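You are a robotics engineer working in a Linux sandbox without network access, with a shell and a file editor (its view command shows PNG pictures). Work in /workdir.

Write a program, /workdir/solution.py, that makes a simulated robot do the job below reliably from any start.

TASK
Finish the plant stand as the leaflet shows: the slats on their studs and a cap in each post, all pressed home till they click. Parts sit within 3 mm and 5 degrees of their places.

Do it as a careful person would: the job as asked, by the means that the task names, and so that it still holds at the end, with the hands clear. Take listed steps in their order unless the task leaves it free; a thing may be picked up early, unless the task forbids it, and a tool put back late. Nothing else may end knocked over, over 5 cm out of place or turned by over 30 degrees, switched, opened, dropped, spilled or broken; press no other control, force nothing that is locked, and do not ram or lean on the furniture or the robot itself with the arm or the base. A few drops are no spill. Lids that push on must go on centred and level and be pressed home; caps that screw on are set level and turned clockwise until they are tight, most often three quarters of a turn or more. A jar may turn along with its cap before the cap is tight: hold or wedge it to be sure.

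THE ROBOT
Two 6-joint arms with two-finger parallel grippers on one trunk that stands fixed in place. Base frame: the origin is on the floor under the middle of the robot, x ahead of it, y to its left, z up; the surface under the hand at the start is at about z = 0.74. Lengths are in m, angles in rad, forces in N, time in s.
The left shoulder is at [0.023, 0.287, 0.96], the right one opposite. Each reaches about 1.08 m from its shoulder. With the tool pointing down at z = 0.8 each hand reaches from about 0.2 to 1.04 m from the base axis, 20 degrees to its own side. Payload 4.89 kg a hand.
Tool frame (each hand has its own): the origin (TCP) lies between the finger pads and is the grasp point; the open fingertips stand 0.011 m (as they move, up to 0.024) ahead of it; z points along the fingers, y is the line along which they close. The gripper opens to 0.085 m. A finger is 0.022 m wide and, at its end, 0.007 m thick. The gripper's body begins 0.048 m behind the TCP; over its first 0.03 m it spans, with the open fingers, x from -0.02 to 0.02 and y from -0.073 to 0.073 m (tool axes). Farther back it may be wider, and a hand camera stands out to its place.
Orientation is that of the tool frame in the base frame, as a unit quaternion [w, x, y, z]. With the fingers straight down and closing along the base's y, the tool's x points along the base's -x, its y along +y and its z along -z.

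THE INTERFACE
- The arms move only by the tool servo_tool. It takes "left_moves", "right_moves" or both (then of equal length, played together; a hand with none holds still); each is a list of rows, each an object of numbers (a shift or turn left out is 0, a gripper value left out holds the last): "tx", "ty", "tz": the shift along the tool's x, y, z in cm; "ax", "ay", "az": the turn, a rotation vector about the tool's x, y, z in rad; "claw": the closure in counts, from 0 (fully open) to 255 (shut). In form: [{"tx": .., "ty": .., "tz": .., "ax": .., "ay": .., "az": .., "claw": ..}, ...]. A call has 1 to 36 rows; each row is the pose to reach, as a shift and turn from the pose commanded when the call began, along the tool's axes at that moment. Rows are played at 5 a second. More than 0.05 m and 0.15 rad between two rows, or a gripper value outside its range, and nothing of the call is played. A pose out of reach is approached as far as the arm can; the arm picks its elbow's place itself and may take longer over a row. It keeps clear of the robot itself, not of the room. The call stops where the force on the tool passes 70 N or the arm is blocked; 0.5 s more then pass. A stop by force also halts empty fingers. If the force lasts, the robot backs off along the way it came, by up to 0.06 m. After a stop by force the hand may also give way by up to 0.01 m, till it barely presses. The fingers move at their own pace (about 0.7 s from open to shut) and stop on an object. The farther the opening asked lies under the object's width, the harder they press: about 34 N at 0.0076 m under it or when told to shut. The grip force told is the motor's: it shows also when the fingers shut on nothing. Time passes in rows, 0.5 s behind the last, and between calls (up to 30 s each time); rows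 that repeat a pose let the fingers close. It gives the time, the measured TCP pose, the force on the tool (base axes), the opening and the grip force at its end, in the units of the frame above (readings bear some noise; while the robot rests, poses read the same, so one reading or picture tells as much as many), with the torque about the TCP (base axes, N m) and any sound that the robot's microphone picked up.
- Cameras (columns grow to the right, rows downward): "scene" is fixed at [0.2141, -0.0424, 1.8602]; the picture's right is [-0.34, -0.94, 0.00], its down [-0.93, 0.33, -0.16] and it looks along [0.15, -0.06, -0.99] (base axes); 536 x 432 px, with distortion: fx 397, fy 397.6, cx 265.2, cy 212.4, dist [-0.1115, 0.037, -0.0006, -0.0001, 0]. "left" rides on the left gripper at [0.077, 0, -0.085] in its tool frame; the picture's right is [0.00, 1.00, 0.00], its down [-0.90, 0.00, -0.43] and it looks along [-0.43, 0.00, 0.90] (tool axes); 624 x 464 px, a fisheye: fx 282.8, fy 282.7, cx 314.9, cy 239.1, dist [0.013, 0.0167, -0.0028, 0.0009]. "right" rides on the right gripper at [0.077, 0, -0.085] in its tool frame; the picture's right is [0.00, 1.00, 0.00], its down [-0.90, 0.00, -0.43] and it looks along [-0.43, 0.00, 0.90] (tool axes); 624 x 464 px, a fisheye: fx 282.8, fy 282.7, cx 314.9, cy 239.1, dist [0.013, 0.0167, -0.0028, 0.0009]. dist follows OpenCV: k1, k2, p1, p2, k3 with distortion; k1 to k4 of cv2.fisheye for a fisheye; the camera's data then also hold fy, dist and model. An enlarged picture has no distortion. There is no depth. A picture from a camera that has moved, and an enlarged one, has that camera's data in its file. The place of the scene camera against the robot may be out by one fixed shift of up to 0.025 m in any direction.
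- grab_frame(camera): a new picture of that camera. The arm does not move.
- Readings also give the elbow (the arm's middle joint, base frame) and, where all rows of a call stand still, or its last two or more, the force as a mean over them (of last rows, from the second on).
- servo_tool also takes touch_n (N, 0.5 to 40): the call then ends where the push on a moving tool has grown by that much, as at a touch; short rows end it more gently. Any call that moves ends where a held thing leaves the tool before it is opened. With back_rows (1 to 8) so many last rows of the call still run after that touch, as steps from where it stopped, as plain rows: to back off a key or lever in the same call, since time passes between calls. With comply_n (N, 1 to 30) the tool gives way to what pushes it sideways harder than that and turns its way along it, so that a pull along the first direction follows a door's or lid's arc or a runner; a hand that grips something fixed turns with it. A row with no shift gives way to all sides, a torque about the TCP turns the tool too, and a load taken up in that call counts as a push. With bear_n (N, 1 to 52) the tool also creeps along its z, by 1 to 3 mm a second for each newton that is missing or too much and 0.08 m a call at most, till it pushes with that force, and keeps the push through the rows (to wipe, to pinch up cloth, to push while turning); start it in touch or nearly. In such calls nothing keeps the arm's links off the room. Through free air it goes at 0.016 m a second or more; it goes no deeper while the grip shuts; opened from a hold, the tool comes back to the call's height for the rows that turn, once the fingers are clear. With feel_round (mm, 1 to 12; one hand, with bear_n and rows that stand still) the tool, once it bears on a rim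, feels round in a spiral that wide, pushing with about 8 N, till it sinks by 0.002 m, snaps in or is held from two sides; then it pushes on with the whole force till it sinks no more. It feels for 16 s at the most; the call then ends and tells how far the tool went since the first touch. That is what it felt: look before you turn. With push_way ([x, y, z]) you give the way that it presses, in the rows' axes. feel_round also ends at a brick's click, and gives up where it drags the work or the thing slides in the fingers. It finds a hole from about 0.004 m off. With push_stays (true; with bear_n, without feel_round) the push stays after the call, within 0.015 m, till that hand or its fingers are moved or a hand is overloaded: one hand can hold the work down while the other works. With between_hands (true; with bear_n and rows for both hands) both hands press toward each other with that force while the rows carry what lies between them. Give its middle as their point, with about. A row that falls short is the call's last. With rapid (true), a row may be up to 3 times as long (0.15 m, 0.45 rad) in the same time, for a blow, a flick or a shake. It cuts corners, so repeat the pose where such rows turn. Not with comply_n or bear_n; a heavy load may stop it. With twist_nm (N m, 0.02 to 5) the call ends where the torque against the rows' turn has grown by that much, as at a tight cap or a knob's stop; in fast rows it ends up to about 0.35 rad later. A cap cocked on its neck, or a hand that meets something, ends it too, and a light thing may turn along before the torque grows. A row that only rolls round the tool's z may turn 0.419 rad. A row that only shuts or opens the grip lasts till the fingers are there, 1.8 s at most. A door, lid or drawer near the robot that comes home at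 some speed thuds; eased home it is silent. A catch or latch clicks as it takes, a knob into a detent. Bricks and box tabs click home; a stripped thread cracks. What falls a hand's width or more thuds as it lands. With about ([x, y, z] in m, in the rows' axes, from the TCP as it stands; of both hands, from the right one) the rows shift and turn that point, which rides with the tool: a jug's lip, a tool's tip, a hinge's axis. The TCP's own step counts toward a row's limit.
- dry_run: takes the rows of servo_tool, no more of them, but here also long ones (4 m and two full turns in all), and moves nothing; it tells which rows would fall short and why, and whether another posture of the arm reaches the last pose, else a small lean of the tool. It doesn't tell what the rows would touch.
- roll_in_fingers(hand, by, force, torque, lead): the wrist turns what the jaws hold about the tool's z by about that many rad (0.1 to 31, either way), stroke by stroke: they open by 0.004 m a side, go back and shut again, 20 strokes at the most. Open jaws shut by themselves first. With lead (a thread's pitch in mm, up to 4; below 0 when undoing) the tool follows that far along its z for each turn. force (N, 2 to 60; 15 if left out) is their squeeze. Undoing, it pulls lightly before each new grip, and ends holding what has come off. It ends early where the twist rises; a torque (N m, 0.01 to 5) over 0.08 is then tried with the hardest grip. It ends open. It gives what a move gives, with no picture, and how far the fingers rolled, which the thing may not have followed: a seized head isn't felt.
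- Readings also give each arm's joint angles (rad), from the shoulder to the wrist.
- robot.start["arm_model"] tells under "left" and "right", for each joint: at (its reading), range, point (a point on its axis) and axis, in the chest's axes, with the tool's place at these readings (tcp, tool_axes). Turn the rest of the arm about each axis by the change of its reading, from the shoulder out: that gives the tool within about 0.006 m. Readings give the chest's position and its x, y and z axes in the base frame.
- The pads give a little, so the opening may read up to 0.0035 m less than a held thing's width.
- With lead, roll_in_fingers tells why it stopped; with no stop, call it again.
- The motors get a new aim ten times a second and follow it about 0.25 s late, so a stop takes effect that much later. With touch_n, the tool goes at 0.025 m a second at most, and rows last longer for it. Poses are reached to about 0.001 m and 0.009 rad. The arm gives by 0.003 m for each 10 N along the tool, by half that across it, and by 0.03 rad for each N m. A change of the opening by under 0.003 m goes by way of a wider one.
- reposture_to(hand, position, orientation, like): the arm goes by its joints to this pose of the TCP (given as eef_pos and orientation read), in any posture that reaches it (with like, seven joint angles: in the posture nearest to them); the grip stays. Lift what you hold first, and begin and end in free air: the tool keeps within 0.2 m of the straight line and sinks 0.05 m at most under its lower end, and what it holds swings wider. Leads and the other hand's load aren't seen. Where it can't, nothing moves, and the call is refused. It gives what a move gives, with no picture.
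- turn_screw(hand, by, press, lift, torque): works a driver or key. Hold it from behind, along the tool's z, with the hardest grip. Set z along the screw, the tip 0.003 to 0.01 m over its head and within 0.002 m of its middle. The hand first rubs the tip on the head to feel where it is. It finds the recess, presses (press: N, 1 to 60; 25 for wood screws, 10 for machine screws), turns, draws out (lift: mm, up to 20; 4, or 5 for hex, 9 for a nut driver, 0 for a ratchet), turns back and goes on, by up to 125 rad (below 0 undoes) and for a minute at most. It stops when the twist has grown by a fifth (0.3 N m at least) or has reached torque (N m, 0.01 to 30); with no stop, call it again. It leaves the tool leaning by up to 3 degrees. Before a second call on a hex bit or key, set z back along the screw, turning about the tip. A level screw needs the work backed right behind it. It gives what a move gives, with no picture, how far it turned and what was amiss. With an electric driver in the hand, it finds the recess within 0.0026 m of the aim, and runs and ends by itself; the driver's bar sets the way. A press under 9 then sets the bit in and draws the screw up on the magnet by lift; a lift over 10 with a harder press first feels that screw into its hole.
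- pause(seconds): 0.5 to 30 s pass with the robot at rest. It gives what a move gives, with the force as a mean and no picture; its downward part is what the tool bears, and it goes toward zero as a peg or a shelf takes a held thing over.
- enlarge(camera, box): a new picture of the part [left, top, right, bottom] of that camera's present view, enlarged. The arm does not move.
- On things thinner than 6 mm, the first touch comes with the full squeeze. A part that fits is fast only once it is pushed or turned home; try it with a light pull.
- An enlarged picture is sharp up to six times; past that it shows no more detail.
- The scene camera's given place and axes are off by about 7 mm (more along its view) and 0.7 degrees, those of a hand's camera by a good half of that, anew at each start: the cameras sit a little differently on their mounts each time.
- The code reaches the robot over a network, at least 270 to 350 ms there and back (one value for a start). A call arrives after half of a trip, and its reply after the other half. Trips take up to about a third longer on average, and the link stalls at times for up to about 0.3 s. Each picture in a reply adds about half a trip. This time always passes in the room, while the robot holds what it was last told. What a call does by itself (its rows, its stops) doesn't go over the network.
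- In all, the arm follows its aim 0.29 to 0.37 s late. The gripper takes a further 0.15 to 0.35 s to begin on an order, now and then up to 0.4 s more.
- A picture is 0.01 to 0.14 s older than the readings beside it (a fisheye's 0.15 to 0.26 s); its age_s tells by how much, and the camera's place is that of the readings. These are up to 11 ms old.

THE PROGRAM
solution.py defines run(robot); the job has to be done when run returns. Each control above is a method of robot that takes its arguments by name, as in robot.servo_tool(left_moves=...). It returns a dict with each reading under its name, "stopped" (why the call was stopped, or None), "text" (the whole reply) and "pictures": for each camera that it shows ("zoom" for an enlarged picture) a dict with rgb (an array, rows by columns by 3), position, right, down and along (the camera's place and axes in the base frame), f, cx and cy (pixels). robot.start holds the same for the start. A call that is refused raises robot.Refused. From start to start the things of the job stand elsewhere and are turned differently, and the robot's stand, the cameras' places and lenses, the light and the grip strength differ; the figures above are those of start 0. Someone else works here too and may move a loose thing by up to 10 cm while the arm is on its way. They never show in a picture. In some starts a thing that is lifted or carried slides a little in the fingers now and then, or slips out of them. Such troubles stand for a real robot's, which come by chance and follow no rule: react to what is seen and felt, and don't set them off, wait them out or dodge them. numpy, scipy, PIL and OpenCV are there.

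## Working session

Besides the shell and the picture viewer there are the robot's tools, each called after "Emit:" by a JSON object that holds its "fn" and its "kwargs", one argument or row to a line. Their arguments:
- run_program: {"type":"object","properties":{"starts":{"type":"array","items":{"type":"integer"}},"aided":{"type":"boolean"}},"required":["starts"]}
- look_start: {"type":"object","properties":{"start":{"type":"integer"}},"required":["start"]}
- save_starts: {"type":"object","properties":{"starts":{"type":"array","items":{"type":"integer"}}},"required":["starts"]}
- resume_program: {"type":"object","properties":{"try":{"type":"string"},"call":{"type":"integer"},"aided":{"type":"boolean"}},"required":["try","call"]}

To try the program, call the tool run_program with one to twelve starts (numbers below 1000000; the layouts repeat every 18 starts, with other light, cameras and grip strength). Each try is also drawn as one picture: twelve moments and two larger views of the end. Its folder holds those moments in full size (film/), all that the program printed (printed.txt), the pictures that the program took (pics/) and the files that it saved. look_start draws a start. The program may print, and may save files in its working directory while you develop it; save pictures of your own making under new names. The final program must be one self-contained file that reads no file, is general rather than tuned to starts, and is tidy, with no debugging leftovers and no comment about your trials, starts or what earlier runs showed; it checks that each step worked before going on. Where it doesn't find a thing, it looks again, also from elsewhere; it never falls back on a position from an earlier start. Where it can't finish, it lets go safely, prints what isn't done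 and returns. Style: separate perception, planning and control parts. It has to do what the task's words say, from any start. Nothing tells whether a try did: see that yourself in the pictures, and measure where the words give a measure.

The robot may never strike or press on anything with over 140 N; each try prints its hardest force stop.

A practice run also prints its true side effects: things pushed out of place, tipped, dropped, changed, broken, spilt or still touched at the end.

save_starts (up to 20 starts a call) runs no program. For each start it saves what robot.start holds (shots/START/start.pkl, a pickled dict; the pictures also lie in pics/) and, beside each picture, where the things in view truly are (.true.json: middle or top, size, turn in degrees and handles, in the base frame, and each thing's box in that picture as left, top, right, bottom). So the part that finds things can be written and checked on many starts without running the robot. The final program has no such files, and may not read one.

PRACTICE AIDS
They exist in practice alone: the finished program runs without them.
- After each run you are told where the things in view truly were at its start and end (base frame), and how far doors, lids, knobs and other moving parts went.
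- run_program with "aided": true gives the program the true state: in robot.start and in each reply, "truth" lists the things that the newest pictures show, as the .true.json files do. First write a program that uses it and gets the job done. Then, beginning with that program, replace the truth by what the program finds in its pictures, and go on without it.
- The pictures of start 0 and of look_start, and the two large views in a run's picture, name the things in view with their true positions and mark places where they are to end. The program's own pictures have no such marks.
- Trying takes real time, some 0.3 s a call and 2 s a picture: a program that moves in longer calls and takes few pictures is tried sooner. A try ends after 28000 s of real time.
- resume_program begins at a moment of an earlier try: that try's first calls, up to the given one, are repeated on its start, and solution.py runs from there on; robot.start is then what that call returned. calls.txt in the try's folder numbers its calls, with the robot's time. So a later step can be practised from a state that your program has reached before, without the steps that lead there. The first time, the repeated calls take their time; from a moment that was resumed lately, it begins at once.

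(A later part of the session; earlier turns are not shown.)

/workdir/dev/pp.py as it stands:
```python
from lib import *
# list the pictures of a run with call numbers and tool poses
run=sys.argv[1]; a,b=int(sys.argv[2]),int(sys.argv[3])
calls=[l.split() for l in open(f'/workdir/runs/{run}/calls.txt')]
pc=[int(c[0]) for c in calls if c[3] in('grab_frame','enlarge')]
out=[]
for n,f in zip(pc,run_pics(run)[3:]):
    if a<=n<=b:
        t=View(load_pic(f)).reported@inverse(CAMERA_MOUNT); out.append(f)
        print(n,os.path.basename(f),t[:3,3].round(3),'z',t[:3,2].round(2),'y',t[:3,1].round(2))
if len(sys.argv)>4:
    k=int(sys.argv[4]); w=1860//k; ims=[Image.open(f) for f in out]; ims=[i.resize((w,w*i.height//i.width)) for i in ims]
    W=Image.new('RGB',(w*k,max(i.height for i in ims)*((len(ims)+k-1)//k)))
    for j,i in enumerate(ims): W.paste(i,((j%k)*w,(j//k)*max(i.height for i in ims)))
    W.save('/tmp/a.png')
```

View /tmp/a.png

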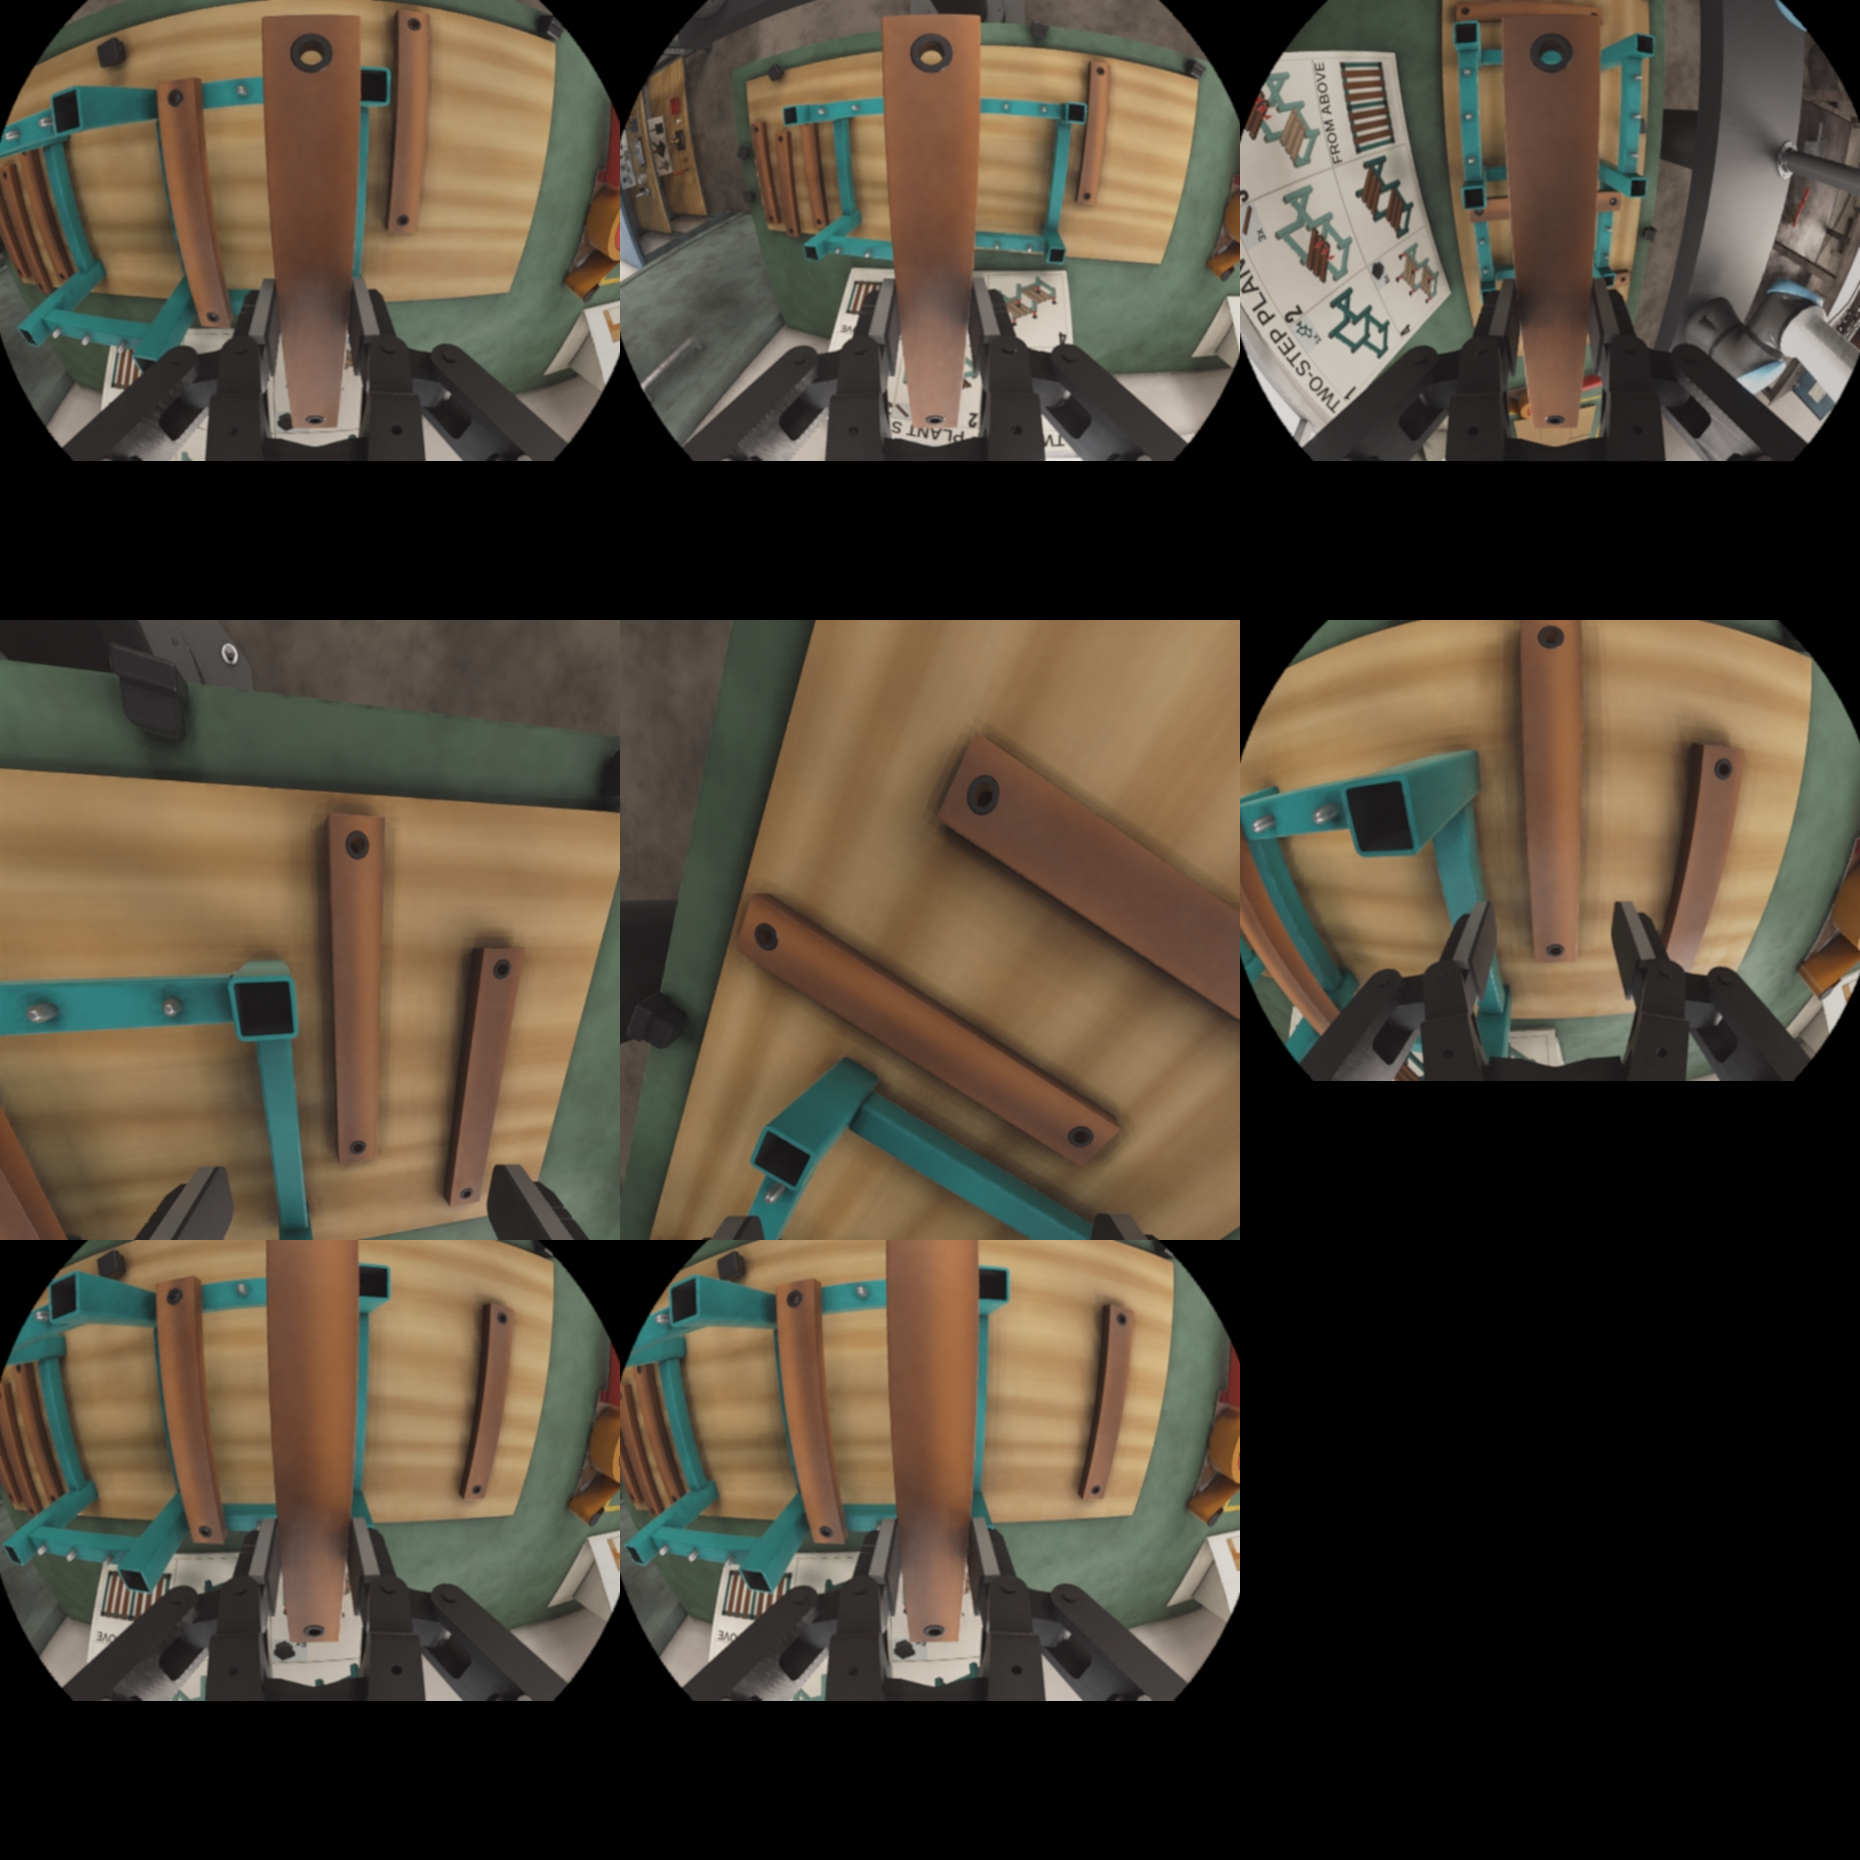

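```bash
cd /workdir; grep -v "measure_part\|set_opening\|update_parts" runs/012_start17/log.txt | awk -F'[# ]' '{ if ($2+0>=480 || $1=="!!" ) print }' | cut -c1-150 | tail -90
```

```text
!! low slat 1: the slat is no longer where it was
!! low slat 2: the stand's posts are not to be seen
!! low slat 2: the stand's posts are not to be seen
!! low slat 2: the seat of low slat 2 cannot be made out
!! low slat 2: the stand's posts are not to be seen
!! low slat 2: the stand's posts are not to be seen
#480 plan_transfer === cap 1 right stage[556.4 320.8] lean7/7 open47 cost2.11 (9s)
#490 feel   F5 left-1.5 off[ 0.6  1.  -1.5] f[ 0.2 -0.5  0.4] 
#492 feel   F8 left-0.4 off[-0.7 -1.3  0.4] f[-0.6  0.  -1. ] 
#496 feel   F3 left2.2 off[-1.4 -0.9  2.2] f[ 0.  -0.3 -0.3] 
#509 admit cap [676.7 130.1 767.1] ag0.00 True err[ 121.7 -181.9   -1.4] yaw0/-1 tilt0/77 
#509 plan_transfer === cap 1 left stage[556.4 320.8] lean47/30 open47 cost1.84 
#514 feel   F5 left-0.9 off[-1.5 -0.9 -0.4] f[ 0.4  0.3 -0.1] 
#516 feel   F8 left-0.2 off[ 1.4 -0.4  0.2] f[ 0.2 -0.1  0.1] 
#521 feel   F3 left2.1 off[ 0.2 -0.2  2. ] f[ 0.6 -0.9  0.2] 
#528 admit cap [654.6 222.5 767.1] ag0.00 True err[ 97.6 -98.5  -0.4] yaw0/-180 tilt0/0 
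#528 plan_transfer === cap 1 left seat lean11/0 open47 cost0.30 
#532 feel   F5 left-0.4 off[ 0.6  0.1 -0.4] f[ 0.   0.3 -0.4] 
#534 feel   F8 left-0.1 off[-0.4 -0.1  0.1] f[ 1.3 -0.4 -0.1] 
#536 measure_held ag0.28/0.00 n40 d[  1.8  -0.2  -0.1  -0.  -94.8  -0.1] err[-0.6 -1.2  0.9] yaw-90/-179 tilt5/11 
#536 relocate n1 moved[ 0.2 -0.6 -0.6] err[-0.2 -0.   0.1] yaw-0/-90 tilt0/0
#541 settle   off[-0.5  1.  -1.3  0.  -6.  -2.7] bias[ 0.3  0.  -0.2] 
#542 feel   F5 left12.2 off[-0.  -0.9 12.2] f[0.2 0.1 1.3] 
#545 measure_held ag0.23/0.00 n34 d[ -0.7   0.   -0.2  -0.  129.8   0. ] err[ 0.5 -1.2  0.9] yaw-90/-180 tilt8/11 
#545 relocate n1 moved[ 0.1 -0.2 -0. ] err[-0.1 -0.3  0.1] yaw-0/-90 tilt0/0
#550 settle   off[-0.1 -0.3  0.1 -6.  -6.  -2.7] bias[ 0.4 -0.2 -0.4] 
#551 feel   F5 left12.1 off[ 0.3 -0.2 12.1] f[-1.2  0.8  1.1] 
#554 measure_held ag0.22/0.00 n32 d[ 0.5 -0.  -0.  -0.  12.5  0. ] err[-0.2 -1.5 -0. ] yaw-90/-179 tilt1/11 
#554 relocate n1 moved[0.1 0.1 0.7] err[ 0.1 -0.1  0.1] yaw0/-90 tilt0/0
#559 settle   off[ 0.2 -0.1  0.4 -2.   4.  -4. ] bias[ 0.5 -0.2 -0.2] 
#560 feel   F5 left12.3 off[ 1.1 -0.3 12.3] f[ 0.7 -0.6  0.7] 
#563 measure_held ag0.25/0.00 n27 d[   2.3   -0.5   -0.7   -0.  -302.7   -0.1] err[ 0.2 -1.9  1.7] yaw-90/-180 tilt17/11 
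#563 relocate n1 moved[ 0.1 -0.1  0. ] err[ 0.1 -0.2  0.1] yaw0/-90 tilt0/0
#568 settle   off[ 0.2  0.4 -0.1  0.   0.  -2. ] bias[ 0.5 -0.3 -0.2] 
#569 feel   F5 left13.0 off[-0.7  0.3 13. ] f[-1.7 -0.5 -0.6] 
#572 measure_held ag0.27/0.00 n27 d[   2.2   -0.2   -0.7   -0.  -299.    -0. ] err[ 0.8 -1.3  2.1] yaw-90/180 tilt17/11 
#572 relocate n1 moved[0.2 0.1 0. ] err[ 0.3 -0.1  0.1] yaw0/-90 tilt0/0
#577 settle   off[ 1.2  0.4  0.4  0.  -6.  -1.9] bias[ 0.4 -0.2 -0.2] 
#578 feel   F5 left12.9 off[-0.2  0.7 12.9] f[ 1.  -0.9  2.4] 
#581 measure_held ag0.25/0.00 n40 d[  1.5   0.   -0.1  -0.  -26.9   0. ] err[-0.4 -1.   0.5] yaw-90/-180 tilt1/10 
#581 relocate n1 moved[-0.1 -0.1  0.5] err[ 0.3 -0.2  0.1] yaw0/-90 tilt0/0
#586 settle   off[ 0.  -0.8  0.2  0.  -2.  -1.5] bias[ 0.2 -0.  -0.1] 
#587 feel   F5 left4.3 off[-0.1 -0.1  4.3] f[-0.3  0.6  1. ] 
#588 feel   F16 left5.4 off[-0.2  1.2  5.4] f[-5.8  4.8 12.6] 
#594 feel   F5 left-0.5 off[ 1.1  0.  -0.5] f[ 0.6 -0.5 -0.3] 
#595 feel   F20 left18.0 off[-1.1 -0.4 18. ] f[-0.3  0.2  1. ] 
#601 plan_transfer === cap 2 left stage[396.4 320.9] lean7/7 open47 cost0.80 (4s)
#605 feel   F5 left1.3 off[-0.5  0.3  1.4] f[ 0.1  0.7 -0.4] 
#607 feel   F8 left0.3 off[ 0.5 -0.9 -0.3] f[-0.1 -0.1  0.2] 
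#611 feel   F3 left1.8 off[-0.5 -0.8  1.8] f[ 0.5 -0.6  0.6] 
#622 plan_transfer === cap 2 right stage[ 396.2 -239.1] lean23/54 open47 cost2.74 
!! cap 2: there is no free way for the right hand
#629 plan_transfer === cap 2 right stage[316.3  80.9] lean23/54 open47 cost3.05 
#636 feel   F5 left0.9 off[-0.5 -0.5  0.7] f[-0.6 -0.6 -0.1] 
#638 feel   F8 left0.4 off[ 0.3  0.8 -0.4] f[-0.5  0.8 -0.7] 
#642 feel   F3 left1.2 off[1.  0.6 1.2] f[0.9 0.7 0.6] 
#651 plan_transfer === cap 2 left seat lean0/0 open47 cost0.45 
#655 feel   F5 left0.7 off[0.4 0.5 0.7] f[ 0.  -0.3  0. ] 
#657 feel   F8 left0.2 off[-0.1  0.  -0.2] f[ 0.   0.6 -0.8] 
#659 measure_held ag0.58/0.00 n38 d[   1.7    0.3   -1.1    0.  -138.2   -0. ] err[ 0.2 -0.1  1.1] yaw-0/89 tilt8/0 
#659 relocate n1 moved[ 0.2 -0.1  0. ] err[ 0.4 -0.3  0.1] yaw0/-90 tilt0/0
#661 measure_held ag0.58/0.00 n40 d[ 0.1  0.1 -0.3 -0.1 24.2  0.2] err[-0.1  0.6  1.5] yaw0/90 tilt2/8 
#661 relocate n1 moved[-0.1 -0.   0.3] err[ 0.3 -0.3  0.1] yaw0/-90 tilt0/0
#666 settle   off[ 0.5  0.8  0.1  2.1 -4.1 -2.8] bias[ 0.3 -0.1 -0.2] 
#667 feel   F5 left3.0 off[-1.1  0.4  3. ] f[-0.5  1.   2. ] 
#668 feel   F16 left6.7 off[-0.6  0.   6.7] f[-1.4  1.4 -3. ] 
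#673 feel   F5 left-0.2 off[ 0.5 -0.  -0.2] f[-1.   0.2  0.3] 
#674 feel   F20 left17.8 off[ 0.3  0.1 17.8] f[ 1.1 -0.5  1.8] 
#695 plan_transfer === cap 3 right seat lean0/0 open47 cost0.54 
#698 feel   F5 left-0.3 off[ 0.3 -0.8 -0.2] f[-0.1 -0.5  0.4] 
#700 feel   F8 left-0.7 off[0.5 1.3 0.7] f[0.7 0.3 0.5] 
```

```bash
cd /workdir; grep -v "measure_part\|update_parts" runs/012_start16/log.txt | awk '/=== low slat 2/,/=== high slat 1/' | cut -c1-170; grep -v "measure_part\|update_parts" runs/012_start16/log.txt | awk '/=== high slat 3/,/=== cap 1/' | cut -c1-170
```

```text
#88 plan_transfer === low slat 2 left seat lean0/0 open52 cost0.24 
#92 feel   F5 left-1.0 off[ 0.4  0.1 -1. ] f[-0.2 -0.7  0.1] 
#93 set_opening   0.0 -> 30.0 f[ 0.3  0.4 -0.8] 
#94 feel   F8 left-0.6 off[0.3 0.3 0.6] f[ 0.5  0.9 -1.4] 
#96 measure_held ag0.99/1.00 n101 d[ 0.3  0.1  0.1  0.1 -4.8 -4.8] err[-0.8 -0.5  0.1] yaw0/-90 tilt0/1 
#96 relocate n2 moved[ 0.  -0.7 -0.4] err[-0.5 -0.7 -0.1] yaw-0/-90 tilt0/0
#101 settle   off[-0.7 -0.4 -0.2  0.2  6.2  2.4] bias[-0.   0.  -0.2] 
      #102 278.8 ['heard: snap']
#102 feel   F5 left0.8 off[-0.3  0.1  0.9] f[ 1.   1.7 -1.4] 
#103 set_opening   33.6 -> 34.5 f[-0.9  0.5  0.4] 
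#107 feel   F5 left-0.6 off[-0.  -0.1 -0.6] f[-0.1 -0.3  0.2] 
#108 feel   F20 left18.0 off[ 0.  -0.2 18. ] f[-0.2 -0.9  2.2] 
#113 plan_transfer === low slat 3 left seat lean0/0 open52 cost0.24 
#116 feel   F5 left0.3 off[ 0.5 -0.1  0.3] f[-0.5 -0.3 -0.4] 
#117 set_opening   0.0 -> 30.0 f[ 0.3  1.4 -0.3] 
#118 feel   F8 left-0.2 off[-0.5 -0.8  0.2] f[-0.1 -0.5 -0.4] 
#120 measure_held ag0.87/1.00 n104 d[ 0.4  0.   0.3  0.1 -9.8  2.9] err[-1.  -0.3 -0.5] yaw-0/-90 tilt1/0 
#120 relocate n2 moved[-0.3  0.2  0. ] err[-0.8 -0.5 -0.1] yaw-0/-90 tilt0/0
#125 settle   off[ 0.7  0.7 -0.2  2.1  4.3  4.1] bias[-0.  -0.1 -0.1] 
#126 feel   F5 left1.0 off[ 0.2 -0.2  1. ] f[-1.3  1.   3.7] 
      #127 333.7 ['heard: snap']
#127 feel   F16 left5.8 off[-0.4  0.6  5.8] f[-6.2  1.6 18.6] 
      #128 336.8 ['heard: pop, pop']
#128 set_opening   33.6 -> 34.3 f[0.  0.7 0.1] 
#132 feel   F5 left-0.3 off[ 0.8 -0.2 -0.3] f[ 0.   0.1 -0.1] 
#133 feel   F20 left18.1 off[ 0.  -0.3 18.1] f[-0.2 -0.1  2.4] 
#134 feel   F30 left23.1 off[ 0.   0.  23.1] f[0.  0.2 1.5] 
#135 feel   F40 left28.1 off[-0.2 -0.1 28.1] f[-0.3 -0.8  1.9] 
#139 feel   F5 left1.1 off[0.3 0.1 1.1] f[-0.7 -1.2  0. ] 
#140 feel   F20 left18.3 off[ 0.4 -0.4 18.3] f[-0.7  0.3  1. ] 
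#141 feel   F30 left23.3 off[ 0.  -0.2 23.3] f[-1.1 -0.7  1.4] 
#142 feel   F40 left28.3 off[ 0.   0.  28.3] f[ 0.4 -0.3  1.5] 
#149 plan_transfer === high slat 1 right seat lean0/0 open52 cost0.26 
#203 plan_transfer === high slat 3 right seat lean1/0 open52 cost0.23 
#207 feel   F5 left-0.5 off[ 1.   0.8 -0.5] f[-0.4 -0.6  0.1] 
#208 set_opening   0.0 -> 29.8 f[0.  0.7 0.1] 
#209 feel   F8 left-0.6 off[-0.6  1.1  0.6] f[-0.8 -0.1 -0.9] 
#211 measure_held ag0.95/1.00 n102 d[ 0.3 -0.5  0.2  0.1 -4.4 -0.8] err[ 0.4  0.2 -1.1] yaw0/-90 tilt0/0 
#211 relocate n3 moved[-0.1 -0.2 -0.3] err[ 0.3  0.4 -0.1] yaw0/-90 tilt0/0
#216 settle   off[ 0.2  0.1  0.8  6.1 -0.8 -1. ] bias[ 0.8  0.4 -1. ] 
#217 feel   F5 left1.1 off[0.7 0.1 1.1] f[-2.8 -1.4  0.6] 
      #218 542.0 ['heard: snap']
#218 feel   F16 left5.6 off[-0.6 -0.5  5.6] f[ 0.  -0.2 -1.1] 
      #219 543.7 ['heard: pop, pop']
#219 set_opening   33.4 -> 33.1 f[ 0.2  0.1 -0.3] 
#224 feel   F5 left0.3 off[0.4 0.2 0.3] f[ 0.2 -1.   0.2] 
#225 feel   F20 left17.3 off[-0.9  0.1 17.3] f[ 0.2 -0.2  0.7] 
#226 feel   F30 left22.3 off[ 0.   0.  22.3] f[0.7 0.  1.1] 
#227 feel   F40 left27.3 off[ 0.9  0.2 27.3] f[-2.1 -0.5  2.2] 
#231 feel   F5 left-1.3 off[ 0.9 -0.3 -1.3] f[ 0.4 -0.8 -0.2] 
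#232 feel   F20 left17.5 off[-0.1  0.1 17.5] f[-0.3  0.4  0.6] 
#233 feel   F30 left22.5 off[ 0.   0.  22.5] f[-0.4 -0.2  0.6] 
#234 feel   F40 left27.5 off[ 0.   0.1 27.5] f[-0.9 -0.7  2.6] 
#243 admit cap [219.8  74.9 766.9] ag0.00 True err[0.8 2.9 8.4] yaw0/-169 tilt0/77 
#243 plan_transfer === cap 1 left seat lean6/6 open47 cost0.89 
```

```bash
cd /workdir; for s in 5 6 16; do echo start $s; grep "measure_held" runs/012_start$s/log.txt | cut -c1-140; done; grep -n "measure_part" runs/012_start17/log.txt | awk -F'[# ]' '$2>=509 && $2<=528' | cut -c1-190
```

```text
start 5
#70 measure_held ag0.96/1.00 n93 d[ 0.  -0.2  0.4 -0.2 -4.7  1.8] err[ 0.  -0.5 -0. ] yaw-0/-90 tilt0/0 
#96 measure_held ag0.95/1.00 n99 d[-0.1 -0.   4.1  0.1 -3.1  0.2] err[-0.6  0.6 -0.3] yaw-0/-90 tilt1/0 
#122 measure_held ag0.96/1.00 n84 d[-0.  -0.3  1.2 -0.   3.7  4.5] err[-0.2 -0.2 -1.1] yaw-1/-90 tilt0/0 
#151 measure_held ag0.97/0.98 n118 d[-0.1 -0.4  0.1 -0.2 -0.7  0.5] err[-0.7 -0.9 -1.2] yaw-0/-90 tilt0/1 
#178 measure_held ag0.88/0.90 n137 d[-0.2 -0.6  1.3 -0.3 -5.6  0.9] err[-0.1 -1.2 -1.6] yaw0/90 tilt0/1 
#207 measure_held ag0.94/1.00 n108 d[ 0.5 -0.5  0.5  0.  -9.4  1.8] err[-0.5 -1.3 -1.1] yaw0/-90 tilt1/0 
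#239 measure_held ag0.52/0.00 n32 d[ -0.    0.1  -0.3   0.  -80.7  -0.1] err[ 0.6  0.1 -0.5] yaw90/-90 tilt5/0 
#267 measure_held ag0.50/0.00 n36 d[  1.2   0.1  -0.3   0.1 -91.7   0. ] err[-0.2 -0.2  0.1] yaw-0/-90 tilt6/0 
#296 measure_held ag0.37/0.00 n30 d[   0.3   -0.    -0.1    0.1 -110.    -0.2] err[0.1 0.3 0.2] yaw0/-180 tilt6/0 
#365 measure_held ag0.43/0.00 n32 d[   2.1   -0.1   -1.3   -0.  -161.     0. ] err[-0.1  0.4  0.7] yaw0/180 tilt9/0 
#367 measure_held ag0.55/0.00 n36 d[ 0.2  0.  -0.4 -0.1 90.4 -0.1] err[-0.3  1.8  1.8] yaw-0/179 tilt5/9 
#373 measure_held ag0.45/0.00 n35 d[  0.3  -0.1  -0.   -0.2 -96.    0.1] err[0.3 1.  1.6] yaw0/180 tilt5/4 
#485 measure_held ag0.45/0.00 n32 d[-1.2  0.2  0.2 -0.   1.7 -0.1] err[-1.  -0.1 -0.7] yaw0/179 tilt0/0 
#572 measure_held ag0.47/0.00 n32 d[ -0.6   0.2   0.3  -0.1 -27.3   0. ] err[-0.2  0.6 -1.3] yaw-0/91 tilt1/1 
start 6
#66 measure_held ag0.84/1.00 n100 d[-0.5  0.1  0.1  0.  -3.4  2.2] err[ 0.3 -0.4 -0.7] yaw-45/-136 tilt0/0 
#93 measure_held ag0.93/1.00 n105 d[-0.1 -0.2  1.4  0.2 14.5  0.7] err[-0.4 -0.2 -1.7] yaw-45/45 tilt1/3 
#101 measure_held ag0.95/1.00 n105 d[ 0.1  0.1  1.2  0.3 10.7 -0.2] err[-0.3 -0.4 -2.3] yaw-45/45 tilt1/4 
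#109 measure_held ag0.88/1.00 n104 d[-0.3  0.1 -0.5 -0.1 10.  -1.3] err[ 0.8  0.3 -1.6] yaw-45/45 tilt0/1 
#136 measure_held ag0.99/1.00 n78 d[ 0.3 -0.3  0.8  0.1  7.1 -0.8] err[ 0.6 -0.4 -0.3] yaw-45/-134 tilt0/0 
#142 measure_held ag0.92/1.00 n77 d[ -2.3  -0.3   1.9  -1.1 -48.9   4.3] err[-0.1  1.   5.2] yaw-45/-135 tilt3/1 
#151 measure_held ag0.95/1.00 n77 d[ -0.6   0.    1.3  -0.4 -61.    1.3] err[0.3 1.3 4.9] yaw-45/-135 tilt3/1 
#201 measure_held ag0.72/0.88 n138 d[-0.3 -0.3 -0.2 -0.   2.1  0.2] err[-0.8  0.  -1.1] yaw-45/-135 tilt0/0 
#228 measure_held ag0.76/0.79 n138 d[ 0.1 -0.4  0.1 -0.1 -2.3  1.7] err[-0.6 -0.6 -0.8] yaw-45/-135 tilt0/1 
#257 measure_held ag0.81/0.85 n104 d[-0.4 -0.  -0.5  0.  -1.9 -1.4] err[-0.5  0.5  0.3] yaw-45/45 tilt0/0 
#284 measure_held ag0.53/0.00 n32 d[   0.9    0.1   -0.5   -0.1 -112.4    0.2] err[-0.2  0.1  0.1] yaw45/45 tilt7/0 
#286 measure_held ag0.63/0.00 n38 d[  0.1   0.1  -0.1  -0.  -75.2   0.1] err[-0.9  1.4  0.7] yaw45/45 tilt4/7 
#295 measure_held ag0.63/0.00 n38 d[ 0.3  0.1  0.1 -0.1 19.2  0.2] err[-0.7  0.5  0.4] yaw45/45 tilt1/11 
#363 measure_held ag0.25/0.00 n24 d[  -3.5    0.     0.6   -0.  -297.5    0.1] err[ 1.9  2.  -6.4] yaw45/134 tilt17/3 
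#372 measure_held ag0.25/0.00 n23 d[  -3.5   -0.     0.6    0.  -297.5   -0. ] err[ 1.7  1.4 -5.8] yaw45/135 tilt17/3 
#381 measure_held ag0.30/0.00 n21 d[ -3.6   0.1   0.5   0.  -83.9   0. ] err[ 0.1  1.3 -2.4] yaw45/135 tilt5/2 
#409 measure_held ag0.37/0.00 n27 d[   1.8    0.1   -0.9    0.  -229.1   -0. ] err[-1.2 -0.1 -0. ] yaw45/-45 tilt13/0 
#440 measure_held ag0.48/0.00 n32 d[ -0.2  -0.2   0.1   0.1 -39.1  -0.1] err[ 0.8 -0.1 -1.1] yaw45/-135 tilt2/0 
#468 measure_held ag0.27/0.00 n17 d[  0.   -0.1  -0.    0.1 -37.7  -0. ] err[-0.2 -0.6 -0.4] yaw45/-135 tilt2/0 
#496 measure_held ag0.42/0.00 n32 d[  0.7   0.1   0.1   0.1 -70.3  -0.2] err[-0.7 -0.3 -0.8] yaw45/45 tilt4/0 
start 16
#70 measure_held ag0.95/1.00 n104 d[ 0.3  0.1  0.2  0.  -9.   2. ] err[-0.4  0.3 -0. ] yaw-0/-90 tilt1/0 
#96 measure_held ag0.99/1.00 n101 d[ 0.3  0.1  0.1  0.1 -4.8 -4.8] err[-0.8 -0.5  0.1] yaw0/-90 tilt0/1 
#120 measure_held ag0.87/1.00 n104 d[ 0.4  0.   0.3  0.1 -9.8  2.9] err[-1.  -0.3 -0.5] yaw-0/-90 tilt1/0 
#158 measure_held ag0.88/1.00 n105 d[ 0.2 -0.2 -0.  -0.  -2.9 -1.2] err[ 0.8  0.3 -1. ] yaw-0/-90 tilt0/0 
#184 measure_held ag0.87/0.84 n99 d[-0.2 -0.3  0.3 -0.1 -5.5  2.1] err[ 0.6 -0.1 -0.7] yaw0/-90 tilt0/0 
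#211 measure_held ag0.95/1.00 n102 d[ 0.3 -0.5  0.2  0.1 -4.4 -0.8] err[ 0.4  0.2 -1.1] yaw0/-90 tilt0/0 
#251 measure_held ag0.48/0.00 n30 d[-0.1  0.   0.1  0.  -5.7 -0.1] err[ 1.   0.1 -0.3] yaw90/-90 tilt0/1 
#342 measure_held ag0.50/0.00 n32 d[-0.1 -0.1 -0.8  0.2 54.7 -0.2] err[-0.3 -0.3  0.8] yaw90/-180 tilt3/1 
#371 measure_held ag0.52/0.00 n32 d[  0.4  -0.   -0.5  -0.1 142.9   0.1] err[0.3 1.8 0.2] yaw-0/90 tilt8/0 
#380 measure_held ag0.52/0.00 n37 d[   1.5   -0.    -0.9    0.1 -305.3   -0.1] err[1.3 1.3 1.1] yaw0/90 tilt18/9 
#382 measure_held ag0.53/0.00 n37 d[  0.1  -0.3  -0.4   0.2 123.9  -0.3] err[0.9 1.5 1.4] yaw0/90 tilt7/9 
#432 measure_held ag0.63/0.00 n39 d[  1.1  -0.    0.1  -0.1 -49.7   0.3] err[ 1.1 -0.1 -0.3] yaw90/89 tilt3/1 
#461 measure_held ag0.53/0.00 n32 d[  0.   -0.1   0.1   0.2 -54.1  -0.1] err[ 0.6  0.5 -0.6] yaw90/90 tilt3/0 
#490 measure_held ag0.18/0.00 n33 d[ 0.5  0.   0.  -0.1  2.6  0.1] err[ 0.5  0.3 -0.9] yaw90/2 tilt0/0 
317:#509 measure_part    cap [554.9 319.9 763. ] ag0.69/0.00 n312 [555.1 318.3] z762.9 tilt77 err[-0.1 -0.  -0.6] yaw88/-1 tilt77/77 
318:#509 measure_part    cap [554.9 319.9 763. ] ag0.69/0.00 n312 [555.1 318.3] z762.9 tilt77 err[-0.1 -0.  -0.6] yaw88/-1 tilt77/77 
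319:#509 measure_part    cap [676.7 130.1 767.1] ag0.23/0.00 n49 [672.  126.4] z744.1 tilt180 err[ 117.  -185.6  -11.4] yaw180/-1 tilt180/77 
321:#509 measure_part    cap [672.7 154.1 767.1] ag0.12/0.00 n39 [670.3 160.3] z744.1 tilt180 err[ 115.3 -151.7  -11.4] yaw-174/-1 tilt180/77 
322:#509 measure_part    cap [658.8 216.1 767.1] ag0.21/0.00 n84 [659.6 226.2] z752.8 tilt77 err[109.9 -89.2 -10.6] yaw147/-1 tilt77/77 
323:#509 measure_part    cap [656.8 194.1 767.1] ag0.27/0.00 n67 [669.2 183.6] z757.1 tilt0 err[ 114.2 -128.4  -11.4] yaw6/-1 tilt0/77 
324:#509 measure_part    cap [658.8 172.1 767.1] ag0.12/0.00 n42 [668.4 157.5] z752.8 tilt77 err[ 112.4 -148.2  -10.7] yaw-81/-1 tilt77/77 
332:#528 measure_part    cap [556.6 320.5 767.2] ag0.91/0.00 n136 [557.  320.9] z768.0 tilt11 err[ 0.2 -1.3  0.6] yaw-90/-180 tilt11/0 
333:#528 measure_part    cap [556.6 320.5 767.2] ag0.91/0.00 n136 [557.  320.9] z768.0 tilt11 err[ 0.2 -1.3  0.6] yaw-90/-180 tilt11/0 
334:#528 measure_part    cap [676.7 130.1 767.1] ag0.00/0.00 n0 [676.7 130.1] z767.1 tilt0  
335:#528 measure_part    cap [654.6 222.5 767.1] ag0.16/0.00 n98 [667.3 224.8] z744.1 tilt180 err[110.3 -96.2 -10.4] yaw-172/-180 tilt180/0 
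```

```bash
cd /workdir; python3 dev/pp.py 012_start17 523 546 4 | cut -c1-150
```

```text
525 581_zoom.png [0.556 0.288 0.859] z [ 0. -0. -1.] y [1. 0. 0.]
528 584_zoom.png [0.586 0.315 0.86 ] z [ 0.    0.22 -0.98] y [-0.5   0.84  0.19]
530 587_zoom.png [0.554 0.334 0.839] z [ 0.03 -0.18 -0.98] y [ 0.01  0.98 -0.18]
536 593_zoom.png [0.574 0.21  0.95 ] z [-0. -0. -1.] y [-0.  1. -0.]
545 602_zoom.png [0.574 0.209 0.949] z [-0.  0. -1.] y [0.01 1.   0.  ]
```

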